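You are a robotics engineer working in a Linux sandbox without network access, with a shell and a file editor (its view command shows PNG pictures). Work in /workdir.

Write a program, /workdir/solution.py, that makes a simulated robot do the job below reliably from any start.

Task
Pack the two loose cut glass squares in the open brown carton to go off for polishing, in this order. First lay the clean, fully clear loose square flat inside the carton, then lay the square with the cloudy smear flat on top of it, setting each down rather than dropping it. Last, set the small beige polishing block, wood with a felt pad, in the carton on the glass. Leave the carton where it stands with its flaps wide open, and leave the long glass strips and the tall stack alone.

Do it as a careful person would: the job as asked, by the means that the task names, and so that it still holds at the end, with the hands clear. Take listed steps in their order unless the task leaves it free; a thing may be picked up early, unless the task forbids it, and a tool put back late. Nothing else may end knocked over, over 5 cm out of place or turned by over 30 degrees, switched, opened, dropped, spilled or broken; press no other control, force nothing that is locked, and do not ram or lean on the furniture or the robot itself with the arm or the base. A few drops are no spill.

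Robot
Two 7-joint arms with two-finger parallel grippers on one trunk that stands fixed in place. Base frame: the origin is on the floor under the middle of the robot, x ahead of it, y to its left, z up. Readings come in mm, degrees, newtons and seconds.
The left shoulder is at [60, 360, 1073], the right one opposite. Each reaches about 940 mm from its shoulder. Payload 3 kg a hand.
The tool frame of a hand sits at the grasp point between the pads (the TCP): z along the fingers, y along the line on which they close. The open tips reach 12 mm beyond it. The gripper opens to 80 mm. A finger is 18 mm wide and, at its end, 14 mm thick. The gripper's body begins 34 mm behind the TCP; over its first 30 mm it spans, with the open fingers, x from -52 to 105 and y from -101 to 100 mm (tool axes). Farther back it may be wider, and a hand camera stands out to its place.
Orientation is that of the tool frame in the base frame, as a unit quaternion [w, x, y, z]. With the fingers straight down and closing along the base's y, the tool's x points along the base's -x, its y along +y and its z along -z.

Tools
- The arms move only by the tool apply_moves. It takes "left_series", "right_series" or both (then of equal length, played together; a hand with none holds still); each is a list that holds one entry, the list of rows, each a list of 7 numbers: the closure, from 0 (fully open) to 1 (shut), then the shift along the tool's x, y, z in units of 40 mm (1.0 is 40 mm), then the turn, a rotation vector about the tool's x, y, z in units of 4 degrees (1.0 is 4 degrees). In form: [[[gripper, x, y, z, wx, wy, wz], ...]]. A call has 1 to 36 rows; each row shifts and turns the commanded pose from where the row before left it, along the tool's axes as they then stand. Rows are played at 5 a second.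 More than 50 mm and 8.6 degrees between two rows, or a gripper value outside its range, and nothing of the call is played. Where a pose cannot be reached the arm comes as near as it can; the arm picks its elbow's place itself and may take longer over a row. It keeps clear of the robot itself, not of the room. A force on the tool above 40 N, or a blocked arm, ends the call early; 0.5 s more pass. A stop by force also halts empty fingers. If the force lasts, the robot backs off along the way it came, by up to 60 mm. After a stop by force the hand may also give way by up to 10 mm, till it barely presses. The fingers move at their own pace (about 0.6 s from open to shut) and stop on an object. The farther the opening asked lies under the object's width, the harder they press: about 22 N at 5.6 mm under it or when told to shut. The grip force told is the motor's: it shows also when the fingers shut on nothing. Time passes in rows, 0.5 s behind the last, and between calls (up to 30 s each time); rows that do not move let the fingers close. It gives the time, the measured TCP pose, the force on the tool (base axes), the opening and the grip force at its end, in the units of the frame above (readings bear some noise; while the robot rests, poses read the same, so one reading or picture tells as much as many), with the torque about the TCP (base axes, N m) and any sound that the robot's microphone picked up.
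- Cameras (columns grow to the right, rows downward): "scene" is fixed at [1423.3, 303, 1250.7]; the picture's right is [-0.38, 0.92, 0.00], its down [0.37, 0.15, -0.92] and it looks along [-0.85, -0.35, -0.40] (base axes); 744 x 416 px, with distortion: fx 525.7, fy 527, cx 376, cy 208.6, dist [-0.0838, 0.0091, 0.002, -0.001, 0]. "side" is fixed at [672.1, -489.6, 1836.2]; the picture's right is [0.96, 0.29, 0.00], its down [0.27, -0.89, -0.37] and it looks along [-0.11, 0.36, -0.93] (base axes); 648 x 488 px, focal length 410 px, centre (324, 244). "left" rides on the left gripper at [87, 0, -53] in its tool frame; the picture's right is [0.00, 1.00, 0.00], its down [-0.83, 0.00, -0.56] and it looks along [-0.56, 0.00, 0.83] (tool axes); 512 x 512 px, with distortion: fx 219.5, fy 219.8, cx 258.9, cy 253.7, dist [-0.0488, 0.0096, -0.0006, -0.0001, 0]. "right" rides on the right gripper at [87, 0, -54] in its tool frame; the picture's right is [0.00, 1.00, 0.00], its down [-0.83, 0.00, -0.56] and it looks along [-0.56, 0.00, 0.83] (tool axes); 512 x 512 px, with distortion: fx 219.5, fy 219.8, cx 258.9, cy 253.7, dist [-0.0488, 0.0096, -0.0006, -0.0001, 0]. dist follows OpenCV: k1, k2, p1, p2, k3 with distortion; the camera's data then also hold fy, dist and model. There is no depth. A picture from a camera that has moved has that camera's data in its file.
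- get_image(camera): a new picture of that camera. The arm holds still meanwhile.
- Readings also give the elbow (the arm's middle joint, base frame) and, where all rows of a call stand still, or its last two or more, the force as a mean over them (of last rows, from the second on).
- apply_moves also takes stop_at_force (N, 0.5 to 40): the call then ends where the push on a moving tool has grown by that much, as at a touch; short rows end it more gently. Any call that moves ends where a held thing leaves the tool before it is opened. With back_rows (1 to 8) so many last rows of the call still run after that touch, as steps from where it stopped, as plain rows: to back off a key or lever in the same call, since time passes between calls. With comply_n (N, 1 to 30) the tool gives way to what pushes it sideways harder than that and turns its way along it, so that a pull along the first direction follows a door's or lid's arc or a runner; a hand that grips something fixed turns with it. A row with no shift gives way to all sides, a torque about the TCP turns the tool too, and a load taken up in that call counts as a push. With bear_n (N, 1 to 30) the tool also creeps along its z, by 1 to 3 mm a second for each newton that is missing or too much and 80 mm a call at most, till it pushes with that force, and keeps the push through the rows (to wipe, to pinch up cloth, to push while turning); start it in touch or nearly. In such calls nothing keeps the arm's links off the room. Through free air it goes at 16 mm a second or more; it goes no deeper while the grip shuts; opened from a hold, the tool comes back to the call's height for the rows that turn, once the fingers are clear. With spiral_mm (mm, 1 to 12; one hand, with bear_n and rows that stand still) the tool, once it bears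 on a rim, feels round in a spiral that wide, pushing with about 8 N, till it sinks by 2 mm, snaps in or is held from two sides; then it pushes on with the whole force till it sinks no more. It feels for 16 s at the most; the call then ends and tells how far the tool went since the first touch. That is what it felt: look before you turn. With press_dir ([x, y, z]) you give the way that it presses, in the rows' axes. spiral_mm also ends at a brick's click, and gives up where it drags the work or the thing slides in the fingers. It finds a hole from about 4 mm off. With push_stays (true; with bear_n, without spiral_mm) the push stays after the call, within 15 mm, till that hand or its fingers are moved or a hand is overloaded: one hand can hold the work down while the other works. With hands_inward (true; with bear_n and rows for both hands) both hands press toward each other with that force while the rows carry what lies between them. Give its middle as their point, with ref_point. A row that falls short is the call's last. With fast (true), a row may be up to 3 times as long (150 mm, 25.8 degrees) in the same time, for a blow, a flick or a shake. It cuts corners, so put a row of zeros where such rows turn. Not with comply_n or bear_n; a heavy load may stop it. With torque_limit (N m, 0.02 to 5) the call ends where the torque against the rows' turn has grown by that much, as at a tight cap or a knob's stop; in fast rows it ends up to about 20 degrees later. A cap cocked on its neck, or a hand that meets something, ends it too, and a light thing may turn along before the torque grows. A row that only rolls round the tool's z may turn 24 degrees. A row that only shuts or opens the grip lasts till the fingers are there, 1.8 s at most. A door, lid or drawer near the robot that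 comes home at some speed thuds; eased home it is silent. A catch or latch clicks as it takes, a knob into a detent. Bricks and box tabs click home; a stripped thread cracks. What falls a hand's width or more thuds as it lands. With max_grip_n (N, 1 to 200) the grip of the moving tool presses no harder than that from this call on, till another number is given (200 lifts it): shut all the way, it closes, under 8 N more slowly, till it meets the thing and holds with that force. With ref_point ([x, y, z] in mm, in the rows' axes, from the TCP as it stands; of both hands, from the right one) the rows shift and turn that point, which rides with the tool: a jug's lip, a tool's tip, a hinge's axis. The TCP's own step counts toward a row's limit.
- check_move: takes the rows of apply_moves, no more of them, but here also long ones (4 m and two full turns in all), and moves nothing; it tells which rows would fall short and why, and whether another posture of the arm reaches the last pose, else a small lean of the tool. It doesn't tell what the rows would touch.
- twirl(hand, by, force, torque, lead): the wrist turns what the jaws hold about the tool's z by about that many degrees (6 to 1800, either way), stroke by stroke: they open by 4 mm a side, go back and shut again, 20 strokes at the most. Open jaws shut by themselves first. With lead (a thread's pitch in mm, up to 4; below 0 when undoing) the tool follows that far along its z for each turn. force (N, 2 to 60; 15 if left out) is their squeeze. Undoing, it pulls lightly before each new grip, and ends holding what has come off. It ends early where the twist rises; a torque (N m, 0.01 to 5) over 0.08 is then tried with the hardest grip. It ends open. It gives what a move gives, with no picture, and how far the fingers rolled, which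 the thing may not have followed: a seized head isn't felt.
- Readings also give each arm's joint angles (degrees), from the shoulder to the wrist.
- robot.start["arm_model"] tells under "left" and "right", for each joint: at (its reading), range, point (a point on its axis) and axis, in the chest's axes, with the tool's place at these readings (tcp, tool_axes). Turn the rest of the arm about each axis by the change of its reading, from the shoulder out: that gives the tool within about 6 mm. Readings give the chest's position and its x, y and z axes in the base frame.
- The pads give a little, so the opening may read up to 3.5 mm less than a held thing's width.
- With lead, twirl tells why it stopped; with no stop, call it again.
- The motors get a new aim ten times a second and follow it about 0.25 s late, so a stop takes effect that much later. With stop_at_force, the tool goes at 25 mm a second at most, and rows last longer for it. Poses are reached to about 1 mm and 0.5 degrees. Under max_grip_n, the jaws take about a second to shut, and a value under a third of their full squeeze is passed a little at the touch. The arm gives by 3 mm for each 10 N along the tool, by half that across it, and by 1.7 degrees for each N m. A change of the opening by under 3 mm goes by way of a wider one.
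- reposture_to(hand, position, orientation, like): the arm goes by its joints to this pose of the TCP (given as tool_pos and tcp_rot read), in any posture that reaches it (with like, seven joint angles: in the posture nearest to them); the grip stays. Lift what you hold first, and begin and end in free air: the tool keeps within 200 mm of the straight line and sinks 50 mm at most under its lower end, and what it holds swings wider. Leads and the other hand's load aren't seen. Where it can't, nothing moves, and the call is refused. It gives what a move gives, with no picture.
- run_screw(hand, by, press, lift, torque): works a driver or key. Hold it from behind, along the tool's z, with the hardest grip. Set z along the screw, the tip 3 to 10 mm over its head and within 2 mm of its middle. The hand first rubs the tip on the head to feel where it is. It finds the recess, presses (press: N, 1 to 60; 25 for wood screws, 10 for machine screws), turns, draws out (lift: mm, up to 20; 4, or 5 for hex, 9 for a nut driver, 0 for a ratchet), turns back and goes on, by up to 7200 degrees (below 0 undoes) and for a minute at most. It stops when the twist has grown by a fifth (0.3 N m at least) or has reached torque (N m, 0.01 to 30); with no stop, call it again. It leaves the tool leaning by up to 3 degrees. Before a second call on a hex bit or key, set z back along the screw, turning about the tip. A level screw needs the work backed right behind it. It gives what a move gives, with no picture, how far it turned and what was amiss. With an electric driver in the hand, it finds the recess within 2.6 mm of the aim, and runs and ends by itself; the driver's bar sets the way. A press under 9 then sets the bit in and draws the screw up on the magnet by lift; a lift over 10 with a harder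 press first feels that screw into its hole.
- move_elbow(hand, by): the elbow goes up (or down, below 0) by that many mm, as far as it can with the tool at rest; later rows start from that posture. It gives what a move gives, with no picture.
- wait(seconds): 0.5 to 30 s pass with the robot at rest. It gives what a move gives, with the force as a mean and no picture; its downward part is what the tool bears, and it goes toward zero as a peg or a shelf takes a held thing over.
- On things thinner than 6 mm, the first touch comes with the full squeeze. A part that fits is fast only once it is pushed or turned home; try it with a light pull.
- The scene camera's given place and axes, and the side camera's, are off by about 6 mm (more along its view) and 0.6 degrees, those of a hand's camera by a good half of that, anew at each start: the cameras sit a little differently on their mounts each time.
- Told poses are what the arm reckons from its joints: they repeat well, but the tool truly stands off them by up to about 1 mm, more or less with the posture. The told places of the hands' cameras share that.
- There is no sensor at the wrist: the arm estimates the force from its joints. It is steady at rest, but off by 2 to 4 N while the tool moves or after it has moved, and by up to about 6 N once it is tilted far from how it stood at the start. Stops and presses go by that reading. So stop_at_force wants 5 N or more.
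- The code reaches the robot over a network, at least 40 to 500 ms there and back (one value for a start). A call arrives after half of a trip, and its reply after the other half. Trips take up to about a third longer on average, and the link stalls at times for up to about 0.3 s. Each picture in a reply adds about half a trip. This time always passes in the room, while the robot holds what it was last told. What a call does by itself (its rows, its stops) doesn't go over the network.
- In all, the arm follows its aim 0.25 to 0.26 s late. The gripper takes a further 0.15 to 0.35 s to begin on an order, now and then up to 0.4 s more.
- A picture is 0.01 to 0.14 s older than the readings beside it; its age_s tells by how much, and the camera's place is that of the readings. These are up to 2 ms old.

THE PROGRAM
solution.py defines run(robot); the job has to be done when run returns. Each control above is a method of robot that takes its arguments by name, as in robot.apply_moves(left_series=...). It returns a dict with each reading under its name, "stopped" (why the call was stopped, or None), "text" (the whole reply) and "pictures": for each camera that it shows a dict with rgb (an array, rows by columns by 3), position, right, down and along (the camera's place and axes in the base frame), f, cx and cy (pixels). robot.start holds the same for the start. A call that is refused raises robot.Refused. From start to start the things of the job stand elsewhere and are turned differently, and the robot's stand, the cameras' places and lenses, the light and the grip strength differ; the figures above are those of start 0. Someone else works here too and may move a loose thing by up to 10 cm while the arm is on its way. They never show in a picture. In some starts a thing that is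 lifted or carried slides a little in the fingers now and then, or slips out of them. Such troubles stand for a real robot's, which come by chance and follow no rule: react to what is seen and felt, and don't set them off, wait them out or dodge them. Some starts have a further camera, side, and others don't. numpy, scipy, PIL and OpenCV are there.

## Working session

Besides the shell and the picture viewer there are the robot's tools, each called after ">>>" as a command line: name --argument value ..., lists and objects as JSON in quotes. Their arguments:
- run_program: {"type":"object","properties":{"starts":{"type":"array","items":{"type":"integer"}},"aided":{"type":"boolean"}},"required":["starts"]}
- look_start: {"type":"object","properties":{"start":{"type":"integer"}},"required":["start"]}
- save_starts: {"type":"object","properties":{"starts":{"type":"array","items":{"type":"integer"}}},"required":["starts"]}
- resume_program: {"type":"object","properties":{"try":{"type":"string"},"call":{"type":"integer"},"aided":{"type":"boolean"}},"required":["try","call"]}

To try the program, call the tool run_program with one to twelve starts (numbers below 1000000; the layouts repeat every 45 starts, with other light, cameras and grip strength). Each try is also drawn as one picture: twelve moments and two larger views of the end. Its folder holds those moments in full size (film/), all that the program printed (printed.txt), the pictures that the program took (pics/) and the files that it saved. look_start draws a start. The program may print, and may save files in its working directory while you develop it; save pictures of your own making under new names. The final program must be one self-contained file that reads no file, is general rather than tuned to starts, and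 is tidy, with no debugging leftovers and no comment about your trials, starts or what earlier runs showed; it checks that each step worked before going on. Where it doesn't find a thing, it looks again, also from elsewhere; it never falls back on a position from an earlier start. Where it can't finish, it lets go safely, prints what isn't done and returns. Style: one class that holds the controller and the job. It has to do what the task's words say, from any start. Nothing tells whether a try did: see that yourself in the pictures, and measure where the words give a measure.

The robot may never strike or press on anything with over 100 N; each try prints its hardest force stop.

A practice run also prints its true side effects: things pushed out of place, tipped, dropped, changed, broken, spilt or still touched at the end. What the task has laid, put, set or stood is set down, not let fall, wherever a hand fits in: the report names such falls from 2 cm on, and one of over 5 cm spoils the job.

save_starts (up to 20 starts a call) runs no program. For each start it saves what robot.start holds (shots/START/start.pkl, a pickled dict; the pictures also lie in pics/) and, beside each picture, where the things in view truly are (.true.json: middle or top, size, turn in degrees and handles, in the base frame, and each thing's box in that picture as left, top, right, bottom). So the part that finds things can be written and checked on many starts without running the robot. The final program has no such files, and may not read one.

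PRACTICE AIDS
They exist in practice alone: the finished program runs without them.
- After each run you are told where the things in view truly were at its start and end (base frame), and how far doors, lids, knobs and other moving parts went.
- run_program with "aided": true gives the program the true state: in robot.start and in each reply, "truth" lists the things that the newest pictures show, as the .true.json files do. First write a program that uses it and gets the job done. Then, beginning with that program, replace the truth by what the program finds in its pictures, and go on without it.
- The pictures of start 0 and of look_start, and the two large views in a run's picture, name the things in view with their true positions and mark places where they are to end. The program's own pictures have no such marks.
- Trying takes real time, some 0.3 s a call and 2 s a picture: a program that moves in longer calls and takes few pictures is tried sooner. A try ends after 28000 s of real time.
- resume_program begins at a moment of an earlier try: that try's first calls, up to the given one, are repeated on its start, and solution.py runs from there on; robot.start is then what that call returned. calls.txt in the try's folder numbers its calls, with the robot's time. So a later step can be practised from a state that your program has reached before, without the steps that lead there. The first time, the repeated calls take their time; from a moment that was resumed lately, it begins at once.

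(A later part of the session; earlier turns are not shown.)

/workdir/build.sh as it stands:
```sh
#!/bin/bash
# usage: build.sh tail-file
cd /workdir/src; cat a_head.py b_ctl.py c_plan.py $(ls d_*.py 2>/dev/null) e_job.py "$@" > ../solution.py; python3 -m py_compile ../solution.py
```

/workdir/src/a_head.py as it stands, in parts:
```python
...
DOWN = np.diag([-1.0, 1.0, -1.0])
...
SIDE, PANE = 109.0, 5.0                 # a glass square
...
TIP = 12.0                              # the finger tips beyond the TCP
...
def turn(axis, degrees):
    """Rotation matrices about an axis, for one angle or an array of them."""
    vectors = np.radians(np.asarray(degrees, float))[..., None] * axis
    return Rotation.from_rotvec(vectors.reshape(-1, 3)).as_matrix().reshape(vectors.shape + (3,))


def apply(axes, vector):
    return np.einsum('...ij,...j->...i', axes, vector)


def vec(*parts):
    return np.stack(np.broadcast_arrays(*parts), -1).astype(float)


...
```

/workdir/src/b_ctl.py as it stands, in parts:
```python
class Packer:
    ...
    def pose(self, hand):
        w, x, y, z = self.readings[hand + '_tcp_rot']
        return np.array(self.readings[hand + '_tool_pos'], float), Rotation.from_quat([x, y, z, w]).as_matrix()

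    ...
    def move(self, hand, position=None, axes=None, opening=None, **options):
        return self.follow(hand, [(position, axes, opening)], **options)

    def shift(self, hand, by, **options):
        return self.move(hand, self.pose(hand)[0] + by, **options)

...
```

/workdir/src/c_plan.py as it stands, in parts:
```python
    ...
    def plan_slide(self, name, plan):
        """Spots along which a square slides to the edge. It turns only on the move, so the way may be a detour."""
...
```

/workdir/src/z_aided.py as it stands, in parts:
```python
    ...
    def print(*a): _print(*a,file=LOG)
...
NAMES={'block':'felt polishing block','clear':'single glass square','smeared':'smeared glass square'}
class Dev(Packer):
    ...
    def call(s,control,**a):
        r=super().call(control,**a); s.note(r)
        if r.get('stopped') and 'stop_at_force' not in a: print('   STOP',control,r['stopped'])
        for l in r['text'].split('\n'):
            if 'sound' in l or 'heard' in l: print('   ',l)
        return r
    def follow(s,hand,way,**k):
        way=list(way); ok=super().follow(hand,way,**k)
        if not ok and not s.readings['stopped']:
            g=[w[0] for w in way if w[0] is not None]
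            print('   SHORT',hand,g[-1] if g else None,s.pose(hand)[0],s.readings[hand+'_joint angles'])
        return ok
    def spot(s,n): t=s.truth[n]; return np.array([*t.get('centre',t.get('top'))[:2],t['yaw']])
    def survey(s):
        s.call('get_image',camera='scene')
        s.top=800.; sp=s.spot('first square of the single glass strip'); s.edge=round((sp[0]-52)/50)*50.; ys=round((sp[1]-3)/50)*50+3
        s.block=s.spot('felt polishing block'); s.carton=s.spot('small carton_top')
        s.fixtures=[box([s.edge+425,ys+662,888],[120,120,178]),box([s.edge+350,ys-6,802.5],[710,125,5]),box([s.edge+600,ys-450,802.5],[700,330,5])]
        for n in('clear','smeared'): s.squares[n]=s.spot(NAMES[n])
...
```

```bash
cd /workdir && cat lib.py tr.py mont.py t3.py | head -150; ls shots | head -50; ls runs/010_start3
```

```text
import numpy as np, cv2
from scipy.spatial.transform import Rotation as Rot
def project(p,P):
    P=np.asarray(P,float); d=P-np.asarray(p['position'])
    z=d@np.asarray(p['along']); zz=np.maximum(z,1e-3)
    x=d@np.asarray(p['right'])/zz; y=d@np.asarray(p['down'])/zz
    k1,k2,p1,p2,k3=p.get('dist',np.zeros(5)); r2=x*x+y*y
    s=1+k1*r2+k2*r2**2+k3*r2**3
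    xd=x*s+2*p1*x*y+p2*(r2+2*x*x); yd=y*s+p1*(r2+2*y*y)+2*p2*x*y
    u=p['f']*xd+p['cx']; v=p.get('fy',p['f'])*yd+p['cy']
    bad=(z<1)|(r2>4)
    return np.stack([np.where(bad,-1e4,u),np.where(bad,-1e4,v)],-1)
def ortho(p,x0,x1,y0,y1,z,res=1.0):
    xs=np.arange(x0,x1,res); ys=np.arange(y0,y1,res)
    X,Y=np.meshgrid(xs,ys,indexing='ij')
    uv=project(p,np.stack([X,Y,np.full_like(X,z)],-1)).astype(np.float32)
    return cv2.remap(p['rgb'],uv[...,0],uv[...,1],cv2.INTER_CUBIC)
def quatR(q): return Rot.from_quat([q[1],q[2],q[3],q[0]]).as_matrix()
import json,glob,pickle,sys
def truth(s):
    T={}
    for f in glob.glob(f'/workdir/shots/{s}/pics/*.true.json'):
        for t in json.load(open(f))['things']:
            n=t['name']
            if 'top' in t: n+='_top'
            T[n]=t
    return T
def start(s): return pickle.load(open(f'/workdir/shots/{s}/start.pkl','rb'))
if __name__=='__main__':
  for s in range(35):
    T=truth(s); d=start(s)
    print(s,list(d['pictures']),d['left_tool_pos'],d['right_tool_pos'],d['chest position'])
    for n,t in T.items():
        if 'flap' in n: continue
        if 'second' in n or 'third' in n: continue
        print('    ',n[:22].ljust(22),t.get('centre',t.get('top')),t.get('size'),t.get('yaw'))
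import sys, cv2, numpy as np
def mont(ims, cols, out=None, scale=1):
    h=max(i.shape[0] for i in ims); w=max(i.shape[1] for i in ims)
    rows=(len(ims)+cols-1)//cols
    M=np.zeros((rows*h,cols*w,3),np.uint8)
    for k,i in enumerate(ims):
        if i.ndim==2: i=np.dstack([i]*3)
        M[k//cols*h:k//cols*h+i.shape[0],k%cols*w:k%cols*w+i.shape[1]]=i
    if scale!=1: M=cv2.resize(M,None,fx=scale,fy=scale,interpolation=cv2.INTER_AREA if scale<1 else cv2.INTER_CUBIC)
    if out: cv2.imwrite(out,M)
    return M
if __name__=='__main__':
    out,cols,scale=sys.argv[1],int(sys.argv[2]),float(sys.argv[3])
    mont([cv2.imread(f) for f in sys.argv[4:]],cols,out,scale)
from solution import *
import pickle,time,sys
from tr import start
class Rb: start=start(0)
def mk(s):
    l=pickle.load(open('layouts.pkl','rb'))[s]
    P=Packer(Rb); P.top=800.; P.edge=round((l['sp'][0]-52)/50)*50.; ys=l['sp'][1]
    P.carton=np.r_[l['c'],l['cy']]; P.block=np.r_[l['b'],l['by']]
    P.fixtures=[box([P.edge+425,ys+662,888],[120,120,178]),box([P.edge+350,ys-6,802.5],[710,125,5]),box([P.edge+600,ys-450,802.5],[700,330,5])]
    pl=P.plan_laying([l['cy'],l['cy']+180],(0,)); P.end=pl['yaw']-l['cy']; return P
if __name__=='__main__':
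  for s,g in [(20,[1.8,1.7,9.5]),(32,[3,3.1,4.7])]:
    P=mk(s); grip=P.block_grip(*g); print(P.carton,P.block,P.edge)
    v,pos,ax,f=P.plan_block_slide(grip); print(v,f)
    A=np.broadcast_to(ax,(3,3,3)); print(clearance(pos,A,hand_boxes(10),P.obstacles(False)),P.stretch('left',pos,A))
    xs=np.arange(560,1000,20.)
    for y in np.arange(620,60,-20.):
        sp=vec(xs,y,P.block[2]); c=np.minimum(*(P.picking_cost(sp,grip,e,18) for e in(0,180)))
        print('%4d'%y,''.join('.' if k<1 else 'o' if k<10 else '#' for k in c))
0
1
10
11
12
13
14
15
16
17
18
19
2
20
21
22
23
24
25
26
27
28
29
3
30
31
32
33
34
4
5
6
7
8
9
B0.pkl
C0.pkl
C1.pkl
G0.pkl
G1.pkl
L0.pkl
L1.pkl
L2.pkl
R0.pkl
R1.pkl
R2.pkl
calls.txt
film
film.png
pics
printed.txt
solution.py
```

```bash
cd /workdir && cat > src/z_t1.py <<'EOF'
def run(robot):
    s=Dev(robot); s.opening['right']=62.
    s.survey()
    p,R=s.pose('right'); print(p,R,s.readings['right_joint angles'],s.readings['right_contact_force'],s.readings['right_elbow'])
    plan={'yaw': 36.0, 'roll': 0.0, 'lean': -0.0, 'offset': 0.6, 'steep': 58.0, 'slope': 63.5, 'last': 24.8, 'opening': 47.4, 'short': 0.0, 'bite': 3.0}
    del s.squares['clear']
    way=s.plan_slide('smeared',plan); print(way)
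    yaws = way[:, 2] - way[-1, 2]
    points = vec(way[:, 0], way[:, 1], s.top + PANE + TIP) + apply(turn(Z, yaws), 10 * X)
    axes=turn(Z,yaws)@DOWN
    drop=(p-points[0])*Z
    for P,A in zip(points[1:],axes[1:]):
        s.follow('right',[(P+drop,A,None)],step=8,spin=3,bear_n=12)
        print(s.pose('right')[0],P+drop,s.readings['right_joint angles'],s.readings['right_contact_force'],s.readings['right_ft_torque'],s.readings['right_elbow'])
        if s.readings['stopped']: print(s.readings['text']); break
    s.call('get_image',camera='right'); s.call('get_image',camera='scene'); print(s.spot(NAMES['smeared']))
EOF
./build.sh z_aided.py z_t1.py
```

```text
(no output)
```

>>> resume_program --try "013_start45" --call 40 --aided true

```text
start 45: the program ran to its end; ended at 74 s after 5 calls; force stops 1, the hardest at 40 N; side effects: smeared is still touched; picture: runs/014_start45/film.png
truly, at the start (base frame, mm): single glass square middle [614.0, -262.0, 802.0], turned -36.0 degrees; small carton top [863.0, 113.0, 804.0], turned 36.0 degrees; smeared glass square middle [564.0, -499.0, 802.0], turned -70.0 degrees; felt polishing block middle [734.0, 287.0, 815.0], turned 80.0 degrees; carton back flap middle [806.0, 191.0, 886.0], turned to 150.0 degrees (shut 0.0, open 150.0); first square of the single glass strip middle [552.0, -47.0, 802.0], turned -91.0 degrees; second square of the single glass strip middle [661.0, -49.0, 802.0], turned -91.0 degrees; small carton middle [863.0, 113.0, 835.0], turned 36.0 degrees; third square of the single glass strip middle [770.0, -51.0, 802.0], turned -91.0 degrees; first square of the left glass strip middle [806.0, -388.0, 802.0], turned -90.0 degrees; carton front flap middle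 [920.0, 35.0, 886.0], turned to 150.0 degrees (shut 0.0, open 150.0)
truly, at the end (base frame, mm): single glass square middle [878.0, 122.0, 806.0], turned 36.0 degrees; small carton top [865.0, 114.0, 804.0], turned 36.0 degrees; smeared glass square middle [562.0, -483.0, 802.0], turned -75.0 degrees; felt polishing block middle [734.0, 287.0, 815.0], turned 80.0 degrees; carton back flap middle [808.0, 192.0, 886.0], turned to 150.0 degrees (shut 0.0, open 150.0); first square of the middle glass strip middle [806.0, -498.0, 802.0], turned -90.0 degrees; first square of the left glass strip middle [806.0, -388.0, 802.0], turned -90.0 degrees; small carton middle [865.0, 114.0, 835.0], turned 36.0 degrees; carton front flap middle [921.0, 36.0, 886.0], turned to 150.0 degrees (shut 0.0, open 150.0); first square of the right glass strip middle [807.0, -608.0, 802.0], turned -90.0 degrees; second square of the single glass strip middle [661.0, -49.0, 802.0], turned -91.0 degrees; third square of the single glass strip middle [770.0, -51.0, 802.0], turned -91.0 degrees; first square of the single glass strip middle [552.0, -47.0, 802.0], turned -91.0 degrees; fourth square of the single glass strip middle [879.0, -52.0, 802.0], turned -91.0 degrees; second square of the middle glass strip middle [915.0, -497.0, 802.0], turned -90.0 degrees; second square of the left glass strip middle [915.0, -388.0, 802.0], turned -90.0 degrees
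truly, parts that move: carton back flap turns from 0 (shut) to 150 (open) degrees: 150 at the start, 150 to 150 on the way, 150 at the end; carton front flap turns from 0 (shut) to 150 (open) degrees: 150 at the start, 150 to 150 on the way, 150 at the end
```

```bash
cd /workdir && cat runs/014_start45/log.txt; ls runs/014_start45/pics
```

```text
[ 573.5 -494.5  816.9] [[-0.9 -0.5  0. ]
 [-0.5  0.9  0. ]
 [-0.   0.  -1. ]] [-12.6, 22.9, -1.9, 130.9, 1.7, 26.2, -45.8] [-4.6, 1.5, 12.1] [253.9, -406.1, 1332.0]
[[ 564.  -499.   -70. ]
 [ 559.4 -473.1  -73.9]
 [ 554.8 -447.2  -77.9]
 [ 550.3 -421.4  -81.8]
 [ 545.7 -395.5  -85.8]
 [ 541.1 -369.6  -89.7]
 [ 536.5 -343.7  -93.6]
 [ 534.6 -333.1  -95.3]
 [ 532.8 -322.5  -96.9]
 [ 530.9 -311.9  -98.5]
 [ 529.  -301.2 -100. ]
 [ 527.1 -290.6 -100. ]
 [ 525.2 -280.  -100. ]]
[ 568.2 -469.7  817.5] [ 568.4 -468.7  816.9] [-9.6, 21.7, -2.4, 133.1, 2.0, 25.1, -39.6] [-10.7, -3.0, 32.2] [1.1, 0.81, 0.16] [250.1, -395.8, 1336.0]
   STOP apply_moves stopped in row 2 (right hand): the force on the tool passed its limit at 40 N (the readings are from after the stop); the commanded pose is now the measured one
[ 567.2 -466.5  817.2] [ 564.1 -443.5  816.9] [-9.1, 21.5, -2.5, 133.3, 1.8, 25.4, -38.6] [-2.3, 0.2, 1.8] [0.02, -0.25, -0.22] [249.9, -394.1, 1337.0]
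t: 74.1
left_tool_pos: [716.6, 119.0, 1050.7]
left_tcp_rot: [0.096, 0.442, 0.868, 0.203]
left_contact_force: [0.8, -0.6, 0.0]
left_ft_torque: [-0.07, 0.14, -0.13]
left_opening: 44.7
left_gripper_force: 0.1
left_joint angles: [13.2, 22.3, 13.4, 95.8, -34.9, 55.0, -10.3]
left_elbow: [244.9, 297.0, 1334.9]
right_tool_pos: [567.2, -466.5, 817.2]
right_tcp_rot: [-0.002, -0.221, 0.975, 0.0]
right_contact_force: [-2.3, 0.2, 1.8]
right_ft_torque: [0.02, -0.25, -0.22]
right_opening: 61.9
right_gripper_force: 0.3
right_joint angles: [-9.1, 21.5, -2.5, 133.3, 1.8, 25.4, -38.6]
right_elbow: [249.9, -394.1, 1337.0]
right joints allow a turn about the tool's z of: [200.0, -210.0]
chest position: [0.1, -0.1, 1072.7]
chest axes: [[1.0, 0.0, 0.0], [0.0, 1.0, 0.0], [0.0, 0.0, 1.0]]
stops so far: 1, the hardest at 40 N
stopped in row 2 (right hand): the force on the tool passed its limit at 40 N (the readings are from after the stop); the commanded pose is now the measured one
[ 562. -483.  -75.]
053_scene.json
053_scene.png
056_right.json
056_right.png
057_scene.json
057_scene.png
```

```bash
cd /workdir && cat > src/z_t1.py <<'EOF'
def run(robot):
    s=Dev(robot); s.opening['right']=62.
    s.survey()
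    def rep(t):
        p,R=s.pose('right'); print(t,p,'tilt',np.degrees(R[:2,2]),s.readings['right_joint angles'],s.readings['right_contact_force'],s.readings['right_ft_torque'],s.readings['right_opening'])
    rep('start')
    s.call('wait',seconds=1); rep('wait')
    c=1-62/80
    def rows(v,n,wz=0,**k):
        R=s.pose('right')[1]
        s.call('apply_moves',right_series=[[[c,*(np.array(v)@R/40),0,0,wz/4]]*n],**k)
    rows([0,0,-1.5],2); rep('down')
    for i in range(8):
        rows([-1,6,0],2,wz=1); rep('drag')
        if s.readings['stopped']: break
    s.call('get_image',camera='right'); s.call('get_image',camera='scene'); print(s.spot(NAMES['smeared']))
EOF
./build.sh z_aided.py z_t1.py
```

```text
(no output)
```

>>> resume_program --try "013_start45" --call 40 --aided true

```text
start 45: the program ran to its end; ended at 83 s after 13 calls; force stops 1, the hardest at 40 N; side effects: smeared is still touched; picture: runs/015_start45/film.png
truly, at the start (base frame, mm): single glass square middle [614.0, -262.0, 802.0], turned -36.0 degrees; small carton top [863.0, 113.0, 804.0], turned 36.0 degrees; smeared glass square middle [564.0, -499.0, 802.0], turned -70.0 degrees; felt polishing block middle [734.0, 287.0, 815.0], turned 80.0 degrees; carton back flap middle [806.0, 191.0, 886.0], turned to 150.0 degrees (shut 0.0, open 150.0); first square of the single glass strip middle [552.0, -47.0, 802.0], turned -91.0 degrees; second square of the single glass strip middle [661.0, -49.0, 802.0], turned -91.0 degrees; small carton middle [863.0, 113.0, 835.0], turned 36.0 degrees; third square of the single glass strip middle [770.0, -51.0, 802.0], turned -91.0 degrees; first square of the left glass strip middle [806.0, -388.0, 802.0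], turned -90.0 degrees; carton front flap middle [920.0, 35.0, 886.0], turned to 150.0 degrees (shut 0.0, open 150.0)
truly, at the end (base frame, mm): single glass square middle [878.0, 122.0, 806.0], turned 36.0 degrees; small carton top [865.0, 114.0, 804.0], turned 36.0 degrees; smeared glass square middle [564.0, -495.0, 802.0], turned -70.0 degrees; felt polishing block middle [734.0, 287.0, 815.0], turned 80.0 degrees; carton back flap middle [808.0, 192.0, 886.0], turned to 150.0 degrees (shut 0.0, open 150.0); first square of the left glass strip middle [806.0, -388.0, 802.0], turned -90.0 degrees; first square of the middle glass strip middle [806.0, -498.0, 802.0], turned -90.0 degrees; small carton middle [865.0, 114.0, 835.0], turned 36.0 degrees; carton front flap middle [921.0, 36.0, 886.0], turned to 150.0 degrees (shut 0.0, open 150.0); second square of the single glass strip middle [661.0, -49.0, 802.0], turned -91.0 degrees; third square of the single glass strip middle [770.0, -51.0, 802.0], turned -91.0 degrees; first square of the right glass strip middle [807.0, -608.0, 802.0], turned -90.0 degrees; first square of the single glass strip middle [552.0, -47.0, 802.0], turned -91.0 degrees; fourth square of the single glass strip middle [879.0, -52.0, 802.0], turned -91.0 degrees; second square of the left glass strip middle [915.0, -388.0, 802.0], turned -90.0 degrees; second square of the middle glass strip middle [915.0, -497.0, 802.0], turned -90.0 degrees
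truly, parts that move: carton back flap turns from 0 (shut) to 150 (open) degrees: 150 at the start, 150 to 150 on the way, 150 at the end; carton front flap turns from 0 (shut) to 150 (open) degrees: 150 at the start, 150 to 150 on the way, 150 at the end
```

```bash
cd /workdir && cat runs/015_start45/log.txt; ls runs/015_start45/pics
```

```text
start [ 573.5 -494.5  816.9] tilt [0. 0.] [-12.6, 22.9, -1.9, 130.9, 1.7, 26.2, -45.8] [-4.6, 1.5, 12.1] [-0.26, -0.1, -0.14] 61.5
wait [ 573.3 -494.7  816.9] tilt [0. 0.] [-12.6, 23.0, -2.0, 130.8, 1.8, 26.3, -45.8] [-3.6, 0.6, 13.0] [-0.27, 0.08, -0.08] 62.2
   STOP apply_moves stopped in row 2 (right hand): the force on the tool passed its limit at 40 N (the readings are from after the stop); the commanded pose is now the measured one
down [ 573.4 -495.6  817.2] tilt [0. 0.] [-12.6, 22.9, -2.0, 130.8, 1.7, 26.3, -45.9] [-2.2, 0.6, 5.5] [0.02, -0.05, -0.21] 62.2
drag [ 571.5 -484.   817. ] tilt [0. 0.] [-11.3, 22.4, -2.1, 131.7, 1.9, 25.9, -42.9] [-2.7, 0.8, 1.9] [-0.05, -0.24, -0.07] 61.9
drag [ 569.6 -471.9  817.3] tilt [-0.1 -0. ] [-9.8, 21.9, -2.4, 132.6, 1.9, 25.5, -39.8] [-0.7, 0.7, -0.6] [-0.09, -0.15, -0.11] 61.9
drag [ 568.3 -460.3  817.2] tilt [ 0.  -0.2] [-8.1, 21.5, -2.8, 133.5, 1.9, 25.0, -36.0] [-1.3, 0.9, 1.3] [-0.08, -0.24, -0.02] 61.9
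drag [ 566.4 -447.9  817. ] tilt [ 0.  -0.2] [-6.6, 21.0, -2.9, 134.3, 2.1, 24.6, -33.0] [-2.1, 1.7, 0.6] [-0.14, -0.29, -0.12] 61.9
drag [ 564.6 -435.8  817. ] tilt [ 0.2 -0.3] [-5.0, 20.7, -3.1, 135.0, 2.0, 24.2, -29.7] [-3.7, 1.1, 5.8] [-0.06, -0.53, -0.13] 61.9
drag [ 562.3 -424.5  817.1] tilt [-0.   0.1] [-4.0, 20.2, -3.0, 135.7, 2.7, 24.2, -27.1] [-0.8, -0.5, 1.3] [0.17, -0.23, -0.13] 61.9
drag [ 560.3 -412.3  817.1] tilt [-0.1 -0.1] [-2.2, 19.9, -3.4, 136.3, 2.4, 23.9, -23.5] [0.2, 0.9, 1.5] [-0.04, -0.17, -0.08] 61.9
drag [ 558.6 -400.1  817.7] tilt [-0.1 -0.4] [-0.6, 19.5, -3.6, 137.0, 2.3, 23.6, -20.1] [-0.1, 1.4, 2.7] [-0.02, -0.07, -0.3] 61.9
[ 564. -495.  -70.]
054_scene.json
054_scene.png
067_right.json
067_right.png
068_scene.json
068_scene.png
```

```bash
cd /workdir && cat > src/z_t1.py <<'EOF'
def run(robot):
    s=Dev(robot); s.opening['right']=62.
    s.survey()
    def rep(t):
        p,R=s.pose('right'); print(t,p,'tilt',np.degrees(R[:2,2]),s.readings['right_joint angles'],s.readings['right_contact_force'],s.readings['right_ft_torque'],s.readings['right_opening'])
    s.shift('right',40*Z)
    sign=1
    for yaw,op,force,step,n in [(30,62,6,8,4),(30,62,12,3,10),(90,62,12,8,4),(30,62,12,8,1),(30,30,12,8,4),(0,62,12,8,4)]:
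      for sign in (1,-1):
        s.call('get_image',camera='right'); g=s.spot(NAMES['smeared']); print('---',yaw,op,force,step,n,sign,g)
        A=turn(Z,yaw)@DOWN; P=np.r_[g[:2],817.]
        s.follow('right',[(P+40*Z,A,op),(P+6*Z,None,None)],step=25)
        s.shift('right',-12*Z,step=1.5,stop_at_force=6); rep('touch')
        s.move('right',rest=3,bear_n=force); rep('bear')
        for i in range(max(2,int(64/(step*n)))):
            s.shift('right',sign*step*n*Y*0.999,step=step,bear_n=force); rep('drag')
            if s.readings['stopped']: break
        s.shift('right',60*Z)
    s.call('get_image',camera='right'); print(s.spot(NAMES['smeared']))
EOF
./build.sh z_aided.py z_t1.py
```

```text
(no output)
```

>>> resume_program --try "013_start45" --call 40 --aided true

```text
start 45: the program ran to its end; ended at 189 s after 98 calls; force stops 2, the hardest at 40 N; side effects: none; picture: runs/016_start45/film.png
truly, at the start (base frame, mm): single glass square middle [614.0, -262.0, 802.0], turned -36.0 degrees; small carton top [863.0, 113.0, 804.0], turned 36.0 degrees; smeared glass square middle [564.0, -499.0, 802.0], turned -70.0 degrees; felt polishing block middle [734.0, 287.0, 815.0], turned 80.0 degrees; carton back flap middle [806.0, 191.0, 886.0], turned to 150.0 degrees (shut 0.0, open 150.0); first square of the single glass strip middle [552.0, -47.0, 802.0], turned -91.0 degrees; second square of the single glass strip middle [661.0, -49.0, 802.0], turned -91.0 degrees; small carton middle [863.0, 113.0, 835.0], turned 36.0 degrees; third square of the single glass strip middle [770.0, -51.0, 802.0], turned -91.0 degrees; first square of the left glass strip middle [806.0, -388.0, 802.0], turned -90.0 degrees; carton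 front flap middle [920.0, 35.0, 886.0], turned to 150.0 degrees (shut 0.0, open 150.0)
truly, at the end (base frame, mm): single glass square middle [878.0, 122.0, 806.0], turned 36.0 degrees; small carton top [865.0, 114.0, 804.0], turned 36.0 degrees; smeared glass square middle [576.0, -582.0, 802.0], turned -69.0 degrees; felt polishing block middle [734.0, 287.0, 815.0], turned 80.0 degrees; carton back flap middle [808.0, 192.0, 886.0], turned to 150.0 degrees (shut 0.0, open 150.0); first square of the right glass strip middle [807.0, -608.0, 802.0], turned -90.0 degrees; first square of the middle glass strip middle [806.0, -498.0, 802.0], turned -90.0 degrees; small carton middle [865.0, 114.0, 835.0], turned 36.0 degrees; carton front flap middle [921.0, 36.0, 886.0], turned to 150.0 degrees (shut 0.0, open 150.0); second square of the single glass strip middle [661.0, -49.0, 802.0], turned -91.0 degrees; third square of the single glass strip middle [770.0, -51.0, 802.0], turned -91.0 degrees; first square of the short glass strip middle [824.0, -751.0, 802.0], turned -91.0 degrees; first square of the left glass strip middle [806.0, -388.0, 802.0], turned -90.0 degrees; first square of the single glass strip middle [552.0, -47.0, 802.0], turned -91.0 degrees; fourth square of the single glass strip middle [879.0, -52.0, 802.0], turned -91.0 degrees; second square of the right glass strip middle [916.0, -607.0, 802.0], turned -90.0 degrees
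truly, parts that move: carton back flap turns from 0 (shut) to 150 (open) degrees: 150 at the start, 150 to 150 on the way, 150 at the end; carton front flap turns from 0 (shut) to 150 (open) degrees: 150 at the start, 150 to 150 on the way, 150 at the end
```

```bash
cd /workdir && cat runs/016_start45/log.txt | sed 's/\[[-0-9.]*, [-0-9.]*, [-0-9.]*, [-0-9.]*, [-0-9.]*, [-0-9.]*, [-0-9.]*\]//' | cut -c1-120
```

```text
--- 30 62 6 8 4 1 [ 564. -499.  -70.]
touch [ 563.1 -499.2  817.1] tilt [0. 0.]  [-0.3, 0.7, 0.9] [-0.04, -0.02, -0.1] 61.9
bear [ 563.2 -499.2  817. ] tilt [0. 0.]  [-2.1, 1.2, 7.0] [-0.01, 0.12, -0.08] 61.9
drag [ 563.3 -467.4  817.1] tilt [0. 0.]  [-4.4, 2.0, 4.5] [-0.26, -0.28, -0.14] 61.7
   STOP apply_moves stopped in row 3 (right hand): the force on the tool passed its limit at 40 N (the readings are from
drag [ 563.4 -459.1  817.3] tilt [0. 0.]  [-3.3, 0.7, 4.0] [0.05, -0.35, -0.11] 61.9
--- 30 62 6 8 4 -1 [ 566. -474.  -72.]
touch [ 566.5 -474.1  817.1] tilt [0. 0.]  [-1.0, 2.3, 2.2] [-0.17, -0.17, -0.09] 61.9
bear [ 566.5 -474.1  817. ] tilt [0. 0.]  [-2.0, 2.4, 5.9] [-0.13, -0.02, -0.03] 61.9
drag [ 566.6 -504.6  817.1] tilt [0. 0.]  [-2.2, 3.9, 5.9] [-0.07, 0.0, -0.04] 61.7
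drag [ 566.6 -537.4  817.2] tilt [0. 0.]  [-2.5, 4.8, 9.0] [0.06, 0.29, -0.11] 62.2
--- 30 62 12 3 10 1 [ 566. -528.  -71.]
touch [ 565.7 -527.7  817. ] tilt [0. 0.]  [-1.3, 2.1, 1.3] [-0.17, -0.15, 0.11] 61.9
bear [ 565.7 -527.7  817. ] tilt [0. 0.]  [-5.5, 2.7, 12.2] [-0.1, -0.02, 0.11] 61.9
drag [ 566.4 -501.   817.1] tilt [0. 0.]  [-1.1, -4.3, 14.2] [0.12, -0.04, 0.08] 61.5
drag [ 566.9 -469.   817. ] tilt [0.1 0. ]  [-2.9, -2.5, 11.5] [0.11, -0.3, -0.12] 61.1
--- 30 62 12 3 10 -1 [ 570. -479.  -71.]
touch [ 570.2 -479.3  817. ] tilt [0. 0.]  [0.3, -0.8, 2.2] [0.13, 0.05, 0.03] 61.9
bear [ 570.2 -479.4  817. ] tilt [0. 0.]  [-3.4, -0.3, 11.1] [0.18, 0.09, 0.06] 62.2
drag [ 571.6 -508.2  817.1] tilt [0.1 0. ]  [-3.2, 3.0, 13.0] [0.18, 0.05, -0.15] 61.9
drag [ 572.6 -537.4  817.1] tilt [0.2 0.1]  [0.7, 6.4, 13.0] [-0.11, 0.03, -0.23] 62.4
--- 90 62 12 8 4 1 [ 569. -528.  -70.]
touch [ 569.2 -528.6  817.1] tilt [-0.1 -0.2]  [-1.4, 0.6, 1.9] [-0.05, -0.16, -0.01] 61.9
bear [ 569.8 -528.1  817. ] tilt [-0.1 -0.2]  [-0.8, 1.6, 9.5] [0.03, -0.08, -0.08] 61.7
   STOP apply_moves stopped in row 4 (right hand): the force on the tool passed its limit at 40 N (the readings are from
drag [ 568.7 -511.6  817.3] tilt [ 0.  -0.2]  [-1.6, -0.6, 2.9] [0.07, -0.1, -0.13] 61.9
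--- 90 62 12 8 4 -1 [ 569. -514.  -69.]
touch [ 569.5 -513.5  817.2] tilt [-0.1  0.2]  [-1.9, -0.7, 2.8] [0.06, -0.3, 0.06] 61.9
bear [ 569.7 -513.5  817.1] tilt [-0.   0.2]  [-5.6, 0.5, 11.6] [-0.02, -0.32, 0.04] 61.9
drag [ 571.3 -544.1  817. ] tilt [-0.   0.2]  [-1.1, 4.2, 11.1] [0.05, 0.04, -0.03] 61.9
drag [ 570.9 -576.5  817.1] tilt [-0.   0.2]  [0.3, 4.5, 13.3] [0.02, 0.26, 0.02] 61.9
--- 30 62 12 8 1 1 [ 570. -577.  -69.]
touch [ 570.4 -576.5  817. ] tilt [0.1 0. ]  [-0.1, 0.9, 0.5] [-0.07, 0.04, -0.06] 61.9
bear [ 570.4 -576.6  816.9] tilt [0.1 0. ]  [-3.3, 1.9, 12.5] [0.04, 0.29, -0.08] 61.9
drag [ 570.8 -569.4  817.1] tilt [0.1 0. ]  [-3.0, -1.8, 12.5] [0.13, -0.06, -0.09] 61.7
drag [ 571.3 -562.2  816.9] tilt [0.2 0.2]  [-0.6, -4.9, 13.2] [0.13, -0.2, 0.0] 61.1
drag [ 570.8 -554.   817.3] tilt [0.1 0. ]  [-1.4, -2.1, 11.3] [0.1, -0.08, -0.1] 61.5
drag [ 571.3 -546.1  817.1] tilt [0.2 0.1]  [-1.7, -3.1, 9.4] [0.1, -0.36, -0.03] 61.3
drag [ 571.1 -538.   816.9] tilt [0.1 0. ]  [-3.7, -1.5, 10.4] [-0.15, -0.42, 0.02] 61.3
drag [ 571.6 -530.3  817.1] tilt [0.2 0.1]  [0.2, -2.3, 9.7] [0.12, -0.17, -0.05] 61.3
drag [ 571.7 -522.5  816.9] tilt [0.2 0.1]  [-1.1, -2.2, 13.7] [0.13, 0.06, -0.05] 61.3
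drag [ 571.7 -514.6  817. ] tilt [0.1 0. ]  [-1.3, -2.8, 10.5] [0.03, -0.02, -0.02] 61.1
--- 30 62 12 8 1 -1 [ 572. -517.  -69.]
touch [ 572.6 -517.2  817.1] tilt [0. 0.]  [-0.6, 2.0, 2.9] [-0.27, -0.05, 0.0] 61.9
bear [ 572.7 -517.4  817.1] tilt [0. 0.]  [-4.5, 2.8, 11.9] [-0.31, -0.05, 0.0] 62.2
drag [ 573.8 -524.   817.2] tilt [0.1 0. ]  [-0.2, 5.8, 10.0] [-0.22, 0.15, -0.14] 62.2
drag [ 573.6 -532.2  817. ] tilt [0.1 0. ]  [-2.7, 5.7, 9.4] [-0.22, 0.06, -0.19] 62.2
drag [ 573.8 -539.8  817.1] tilt [0.1 0. ]  [-2.2, 6.5, 14.6] [-0.09, 0.09, -0.17] 61.9
drag [ 573.8 -547.5  817.1] tilt [0.1 0. ]  [1.5, 5.9, 11.9] [-0.06, 0.28, -0.16] 61.9
drag [ 573.8 -555.   817.1] tilt [0.1 0. ]  [-1.1, 5.3, 12.9] [-0.03, -0.03, -0.18] 61.9
drag [ 574.  -564.1  817.2] tilt [0.1 0. ]  [-1.7, 4.7, 10.7] [-0.16, 0.07, -0.06] 61.9
drag [ 573.9 -572.   817.2] tilt [0.1 0. ]  [-1.7, 5.2, 10.6] [-0.05, 0.22, -0.12] 61.9
drag [ 574.1 -579.7  817.2] tilt [0.1 0. ]  [-1.4, 6.3, 12.4] [-0.03, 0.2, -0.13] 61.9
--- 30 30 12 8 4 1 [ 573. -580.  -69.]
touch [ 574.1 -580.1  817.1] tilt [ 0.2 -0.2]  [-0.7, 1.2, 0.7] [-0.18, -0.1, -0.05] 30.0
bear [ 574.3 -580.4  817. ] tilt [0. 0.]  [-2.7, 3.1, 13.3] [0.05, 0.12, -0.06] 30.4
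drag [ 574.1 -550.9  817.3] tilt [ 0.1 -0.2]  [0.2, -2.3, 9.8] [-0.07, 0.08, -0.04] 29.2
drag [ 574.7 -518.4  817.4] tilt [ 0.  -0.1]  [-2.0, -2.2, 10.4] [0.12, -0.1, -0.08] 29.4
--- 30 30 12 8 4 -1 [ 573. -518.  -69.]
touch [ 573.7 -517.9  817.1] tilt [ 0.1 -0.2]  [-1.9, 1.5, 3.5] [-0.02, -0.14, 0.02] 30.0
bear [ 573.8 -518.   817. ] tilt [0. 0.]  [-4.3, 1.8, 11.8] [0.08, -0.06, 0.04] 30.2
drag [ 575.  -548.3  817. ] tilt [0.1 0. ]  [0.2, 4.8, 10.4] [-0.01, 0.15, -0.19] 30.0
drag [ 575.3 -581.   817. ] tilt [0.1 0. ]  [-0.6, 5.0, 11.6] [-0.14, 0.13, -0.14] 30.0
--- 0 62 12 8 4 1 [ 574. -581.  -69.]
touch [ 574.  -581.1  817.2] tilt [0. 0.]  [-2.1, 2.6, 1.4] [-0.38, -0.32, -0.03] 61.9
bear [ 574.1 -581.1  817.1] tilt [0.1 0. ]  [-3.5, 4.5, 11.3] [-0.39, -0.22, -0.11] 61.7
drag [ 574.9 -552.2  817.2] tilt [0.2 0. ]  [-0.5, -4.7, 13.7] [0.16, -0.07, -0.05] 61.7
drag [ 574.3 -520.1  817.3] tilt [0.2 0. ]  [-1.9, -5.0, 12.5] [0.06, -0.15, -0.1] 61.7
--- 0 62 12 8 4 -1 [ 574. -520.  -69.]
touch [ 574.4 -519.9  817.2] tilt [0. 0.]  [-1.7, 1.7, 3.5] [-0.11, -0.23, -0.02] 61.9
bear [ 574.5 -520.   817.1] tilt [0. 0.]  [-5.1, 1.8, 10.5] [0.01, -0.17, -0.03] 61.7
drag [ 575.4 -551.1  817. ] tilt [0.2 0. ]  [-1.4, 4.4, 13.1] [-0.1, 0.04, -0.2] 61.7
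drag [ 575.9 -582.6  817.1] tilt [-0.1 -0. ]  [-1.1, 4.4, 12.2] [0.14, -0.02, -0.05] 61.9
[ 576. -582.  -69.]
```

```bash
cd /workdir && ls runs/016_start45/pics | head -30; python3 -c "
import json,cv2,numpy as np,glob
from lib import *
f=sorted(glob.glob('runs/016_start45/pics/*_right.png'))
ims=[]
for k in (f[1],f[-1]):
    p=json.load(open(k[:-4]+'.json')); p['rgb']=cv2.imread(k); print(p.keys()) 
    ims.append(cv2.resize(p['rgb'],None,fx=1.5,fy=1.5))
cv2.imwrite('v/a.png',np.hstack(ims))
"
```

```text
054_scene.json
054_scene.png
056_right.json
056_right.png
064_right.json
064_right.png
073_right.json
073_right.png
081_right.json
081_right.png
090_right.json
090_right.png
097_right.json
097_right.png
105_right.json
105_right.png
120_right.json
120_right.png
134_right.json
134_right.png
142_right.json
142_right.png
150_right.json
150_right.png
158_right.json
158_right.png
166_right.json
166_right.png
dict_keys(['position', 'right', 'down', 'along', 'f', 'cx', 'cy', 'fy', 'dist', 'model', 'age_s', 'rgb'])
dict_keys(['position', 'right', 'down', 'along', 'f', 'cx', 'cy', 'fy', 'dist', 'model', 'age_s', 'rgb'])
```

View /workdir/v/a.png

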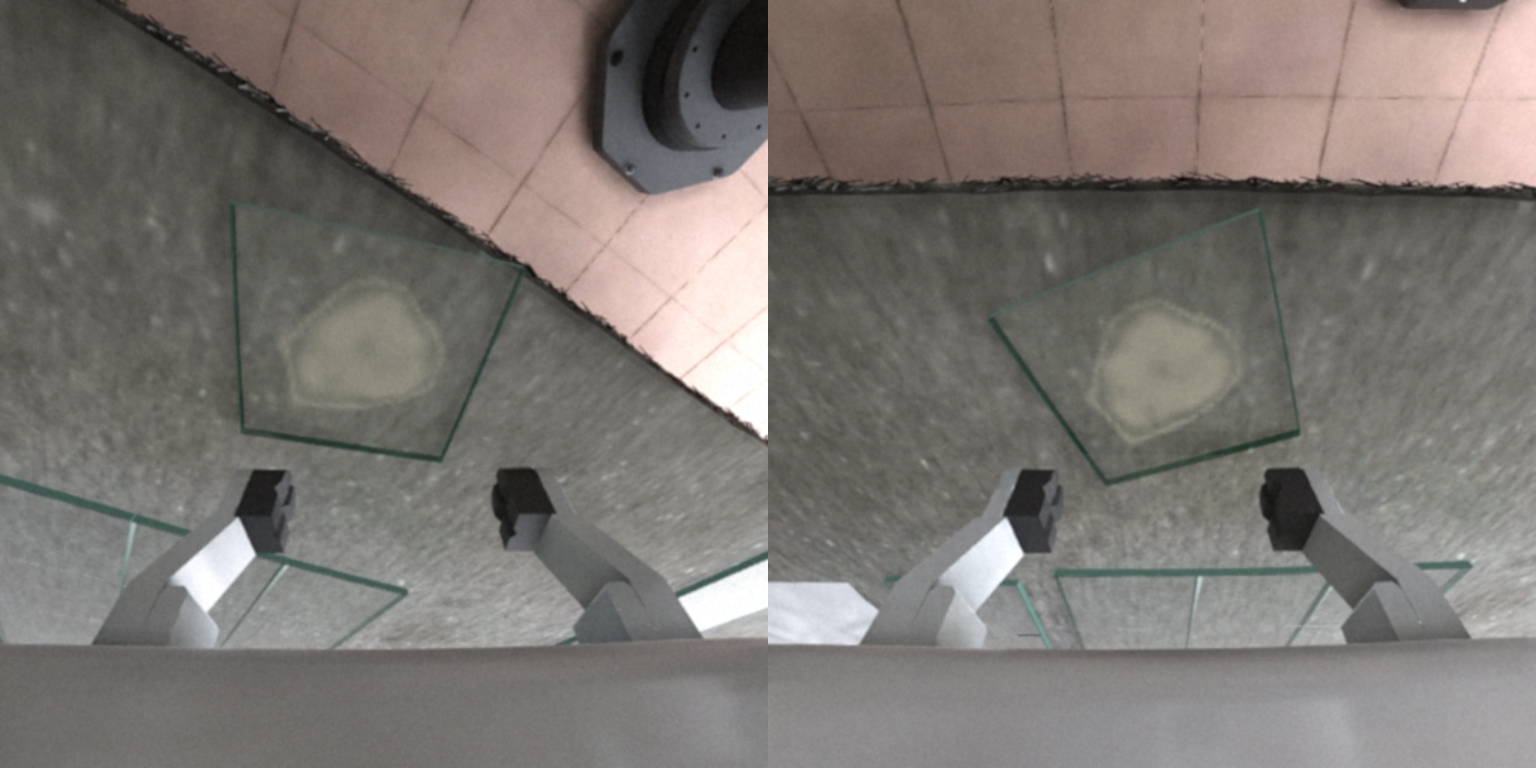

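View /workdir/start0/pics/000_side.png

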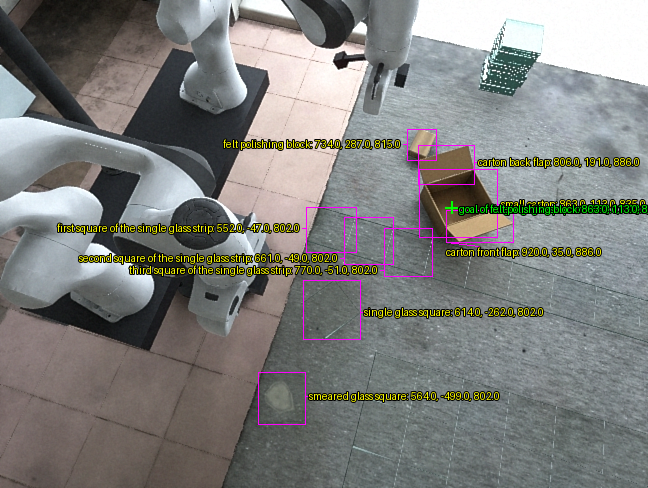

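```bash
cd /workdir && python3 -c "
import pickle,cv2,numpy as np
ims=[]
for k in ('low','in','shut','held'):
    p=pickle.load(open(f'runs/004_start8/{k}.pkl','rb')); print(p.keys())
    ims.append(cv2.resize(p['rgb'][...,::-1],None,fx=1.4,fy=1.4))
cv2.imwrite('v/a.png',np.vstack([np.hstack(ims[:2]),np.hstack(ims[2:])]))
"; grep -v "^square" runs/013_start47/log.txt | cut -c1-150 | head -40; echo;  grep -v "^square" runs/013_start71/log.txt | cut -c1-150 | head -40
```

```text
dict_keys(['position', 'right', 'down', 'along', 'f', 'cx', 'cy', 'fy', 'dist', 'model', 'age_s', 'rgb', 'state', 'truth'])
dict_keys(['position', 'right', 'down', 'along', 'f', 'cx', 'cy', 'fy', 'dist', 'model', 'age_s', 'rgb', 'state', 'truth'])
dict_keys(['position', 'right', 'down', 'along', 'f', 'cx', 'cy', 'fy', 'dist', 'model', 'age_s', 'rgb', 'state', 'truth'])
dict_keys(['position', 'right', 'down', 'along', 'f', 'cx', 'cy', 'fy', 'dist', 'model', 'age_s', 'rgb', 'state', 'truth'])
{'yaw': 313.0, 'roll': 0.0, 'lean': 1.3, 'offset': -0.2, 'steep': 68.7, 'slope': 64.0, 'last': 26.1, 'opening': 43.8, 'short': 0.0, 'bite': 3.0}
lifted  t 38 inhand [-0.8 -0.4 52.4] yaw -102.0 tilt 0 [820.0, 825.0] carton [0. 0. 0.] op 4.7 F [ 2.4  2.8 -1.2] q [  60.   49.    5.  107. -126.   7
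carry   t 41 inhand [-0.4 -0.7 55.4] yaw -107.0 tilt 57 [845.0, 941.0] carton [0. 0. 0.] op 4.6 F [ 2.4 -0.6 -0.5] q [ 20.  18.  12. 124. -66.  13. -1
carry   t 44 inhand [-0.7 -0.1 55.6] yaw -136.0 tilt 57 [898.0, 994.0] carton [0. 0. 0.] op 4.5 F [ 1.9  1.8 -1.2] q [ -66.   26.   75.  133.  -14.   
inside  t 47 inhand [-0.7 -0.3 55. ] yaw -137.0 tilt 69 [805.0, 910.0] carton [0. 0. 0.] op 4.5 F [ 1.7  1.4 -0.6] q [ -35.   30.   46.  122.  -25.   
stood   t 50 inhand [-0.1 -0.4 55.6] yaw -137.0 tilt 69 [804.0, 909.0] carton [ 1. -1.  0.] op 4.5 F [0.9 2.3 0.2] q [ -34.   31.   46.  121.  -25.   
opened  t 51 inhand [ 0.3 -8.9 50. ] yaw -137.0 tilt 58 [804.0, 899.0] carton [ 1. -1.  0.] op 43.6 F [ 1.7  0.6 -0.4] q [ -32.   32.   44.  120.  -26
low     t 56 inhand [ 0.1 15.1 52.5] yaw -137.0 tilt 25 [804.0, 854.0] carton [ 1. -2.  0.] op 43.6 F [0.2 3.1 0.7] q [ -39.   33.   44.  130.  -28.  
off     t 58 inhand [-0.6 -0.5 80.2] yaw -137.0 tilt 0 [804.0, 809.0] carton [ 1. -2.  0.] op 43.5 F [2.3 1.4 0.9] q [ -41.   32.   46.  130.  -27.   
out     t 61 inhand [ -1.6 -30.3 224.2] yaw -137.0 tilt 0 [804.0, 809.0] carton [ 1. -2.  0.] op 43.5 F [1.7 1.9 0.2] q [ -84.   23.   91.  135.  -15.
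{'yaw': 313.0, 'roll': 0.0, 'lean': 0.4, 'offset': -1.0, 'steep': 68.1, 'slope': 64.0, 'last': 24.6, 'opening': 45.6, 'short': 0.0, 'bite': 3.0}
lifted  t 98 inhand [ 0.4  0.4 51.4] yaw -11.0 tilt 0 [819.0, 824.0] carton [0. 0. 0.] op 4.7 F [ 1.7  3.2 -0.7] q [  59.   56.   11.   94. -124.   79
carry   t 101 inhand [ 0.9 -0.6 58.2] yaw -11.0 tilt 53 [821.0, 912.0] carton [0. 0. 0.] op 4.5 F [ 1.4  0.3 -1.9] q [ 24.  25.  19. 116. -81.  25.  1
carry   t 104 inhand [ 1.3 -2.5 65.4] yaw -44.0 tilt 59 [901.0, 997.0] carton [0. 0. 0.] op 4.3 F [ 2.1  1.4 -1.2] q [ -68.   27.   78.  134.  -25.   
   STOP apply_moves stopped in row 1 (left hand): the held thing left the tool; the commanded pose is now the measured one
carry   t 104 inhand [ 10.7 -85.7 169.4] yaw -137.0 tilt 175 [809.0, 823.0] carton [ 1. -1.  0.] op 0.0 F [1.  1.6 0.3] q [ -68.   28.   78.  134.  -2
not done: the square slipped out of the fingers

{'yaw': 71.0, 'roll': 180.0, 'lean': -16.1, 'offset': 27.5, 'steep': 60.8, 'slope': 64.0, 'last': 28.9, 'opening': 45.6, 'short': 0.2, 'bite': 3.0}
lifted  t 40 inhand [11.8  0.8 57.5] yaw 97.0 tilt 0 [819.0, 824.0] carton [0. 0. 0.] op 4.6 F [-2.2 -1.1 -3.9] q [  62.   48.    4.  108. -123.   79.
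carry   t 43 inhand [11.8  0.4 58. ] yaw 122.0 tilt 49 [837.0, 923.0] carton [0. 0. 0.] op 4.6 F [-1.3 -0.7 -2.9] q [  33.   22.    7.  118.  -80.   3
carry   t 47 inhand [11.7  0.4 57.4] yaw 148.0 tilt 49 [926.0, 1012.0] carton [0. 0. 0.] op 4.6 F [-0.6 -0.8 -2.8] q [  18.   33.    4.   88.  -56.   
carry   t 50 inhand [11.6  0.9 57.5] yaw 161.0 tilt 48 [904.0, 990.0] carton [0. 0. 0.] op 4.6 F [-1.  -1.  -5.3] q [  14.   60.    2.   46.  -48.   5
inside  t 54 inhand [ 9.7  0.7 58.8] yaw 162.0 tilt 61 [807.0, 906.0] carton [0. 0. 0.] op 4.6 F [-2.8 -0.8 -1.3] q [   7.   69.    7.   41.  -40.   5
stood   t 56 inhand [ 9.3  0.2 59.3] yaw 162.0 tilt 60 [804.0, 902.0] carton [2. 1. 0.] op 4.6 F [-0.5 -0.3 -1.7] q [   6.   70.    7.   41.  -40.   5
opened  t 58 inhand [11.8  9.  56.1] yaw 161.0 tilt 49 [804.0, 890.0] carton [2. 2. 0.] op 45.1 F [-0.8  0.  -2.1] q [   7.   72.    8.   35.  -39.   
low     t 62 inhand [ 13.5 -10.6  59.8] yaw 161.0 tilt 28 [804.0, 859.0] carton [2. 2. 0.] op 45.1 F [-0.7 -1.1 -1.5] q [   7.   69.    8.   44.  -39.
off     t 64 inhand [ 7.5  6.2 88.7] yaw 161.0 tilt 0 [804.0, 809.0] carton [2. 2. 0.] op 45.1 F [-1.3 -0.7 -2.5] q [   7.   67.    8.   47.  -39.   5
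out     t 67 inhand [ -8.8  37.3 228.6] yaw 161.0 tilt 0 [804.0, 809.0] carton [2. 2. 0.] op 45.1 F [-0.8 -0.4 -1.7] q [   7.   48.   11.   60.  -38. 
{'yaw': 71.0, 'roll': 180.0, 'lean': -16.2, 'offset': 27.2, 'steep': 57.4, 'slope': 63.9, 'last': 25.3, 'opening': 48.4, 'short': 0.2, 'bite': 3.0}
lifted  t 101 inhand [11.1  0.6 56.2] yaw 96.0 tilt 0 [820.0, 825.0] carton [0. 0. 0.] op 4.6 F [-0.4 -0.3 -4.7] q [  58.   57.   12.   92. -126.   79
carry   t 104 inhand [10.9  1.  56.6] yaw 115.0 tilt 43 [833.0, 911.0] carton [0. 0. 0.] op 4.6 F [-1.5  0.2 -2.9] q [  29.   25.   20.  118.  -93.   
carry   t 107 inhand [ 7.   0.5 60.7] yaw 144.0 tilt 45 [889.0, 975.0] carton [0. 0. 0.] op 4.6 F [-1.5  0.  -4.7] q [  15.   30.   13.   99.  -73.   
carry   t 110 inhand [ 1.7  0.8 64.1] yaw 167.0 tilt 45 [886.0, 978.0] carton [0. 0. 0.] op 4.6 F [-1.4 -1.3 -4.8] q [  11.   61.    9.   47.  -59.   
   SHORT left [924.5 265.9 905.8] [923.8 262.2 914.2] [5.8, 69.6, 13.8, 39.3, -50.9, 56.9, -172.6]
inside  t 113 inhand [  2.2 -25.3  58.2] yaw 167.0 tilt 25 [849.0, 915.0] carton [16. 14. 10.] op 9.9 F [ 0.  -4.  11.6] q [   6.   70.   14.   39.  -
stood   t 115 inhand [  1.5 -24.8  59.2] yaw 168.0 tilt 27 [848.0, 917.0] carton [20. 18. 13.] op 9.5 F [-1.3  0.3  2.8] q [   6.   70.   13.   39.  -
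opened  t 116 inhand [-14.4  -2.3  99.8] yaw 176.0 tilt 0 [809.0, 814.0] carton [18. 51. 15.] op 48.4 F [-0.5  0.8 -2.8] q [   5.   72.   14.   37.  -
low     t 120 inhand [ -0.3 -36.4  78.4] yaw 174.0 tilt 11 [815.0, 841.0] carton [18. 41. 13.] op 47.5 F [3.2 3.5 8.2] q [   3.   71.   17.   42.  -47
off     t 123 inhand [ -5.5 -19.5  90.4] yaw 176.0 tilt 0 [809.0, 814.0] carton [ 8. 27. 15.] op 48.4 F [ 0.6  2.  -1.7] q [   3.   68.   17.   46.  -
out     t 126 inhand [-24.2  11.4 232.1] yaw 176.0 tilt 0 [809.0, 814.0] carton [ 8. 26. 15.] op 48.4 F [-2.3  1.7 -2.8] q [   2.   50.   19.   59.  -
block [788. 291. 128.] 16.90676978377747 56.30928092061044 [-32.    1.9 -28.2   4.1   9.7 270.    9.2   0.   -5.8   1. ]
slide 2.382618864037063 [ 10.    0.    0.   -4.1 -26.3   0.  -23.5   5.4  -0.4   0.3] expect [764.  296.6 128. ]
block [766. 296. 128.] 16.90676978377747 16.476071589661966 [-32.    1.  -27.   -8.5   9.5 270.1   8.2   0.1  -7.    0.3]
gripped t 189 inhand [-23.4  -0.5  27.2] yaw 128.0 tilt 0 [800.0, 830.0] carton [0. 0. 0.] op 54.6 F [ 0.   0.8 -0.1] q [-16.  40.  19. 106.  28.  22.
lifted  t 191 inhand [-23.5  -0.1  27.4] yaw 128.0 tilt 0 [900.0, 930.0] carton [0. 0. 0.] op 54.6 F [-1.2 -2.  -1.7] q [-16.  28.  18. 108.  26.  31.
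over    t 195 inhand [-21.5  -0.8  28.2] yaw 176.0 tilt 12 [911.0, 959.0] carton [0. 0. 0.] op 54.6 F [-1.3  0.2 -1.7] q [ 5. 59.  2. 50. -3. 53.  3.]
low     t 199 inhand [-20.3  -0.   30.9] yaw 176.0 tilt 14 [814.0, 865.0] carton [0. 0. 0.] op 54.6 F [-3.  -0.2  1.6] q [ 5. 71.  2. 42. -2. 49.  3.]
down    t 201 inhand [-23.   -1.2  26.8] yaw 176.0 tilt 8 [814.0, 856.0] carton [0. 0. 0.] op 54.6 F [-0.7 -0.3  4. ] q [ 5. 70.  1. 43. -2. 47.  3.] 
open    t 204 inhand [-22.   -1.1  32.8] yaw 176.0 tilt 0 [814.0, 844.0] carton [0. 0. 0.] op 64.5 F [-0.4 -0.2  0.2] q [ 5. 70.  1. 44. -2. 47.  3.] 
out     t 207 inhand [ -3.7  -0.8 108.6] yaw 176.0 tilt 0 [814.0, 844.0] carton [0. 0. 0.] op 64.5 F [-0.9  0.5 -1.9] q [ 5. 61.  1. 50. -2. 51.  3.] 
```

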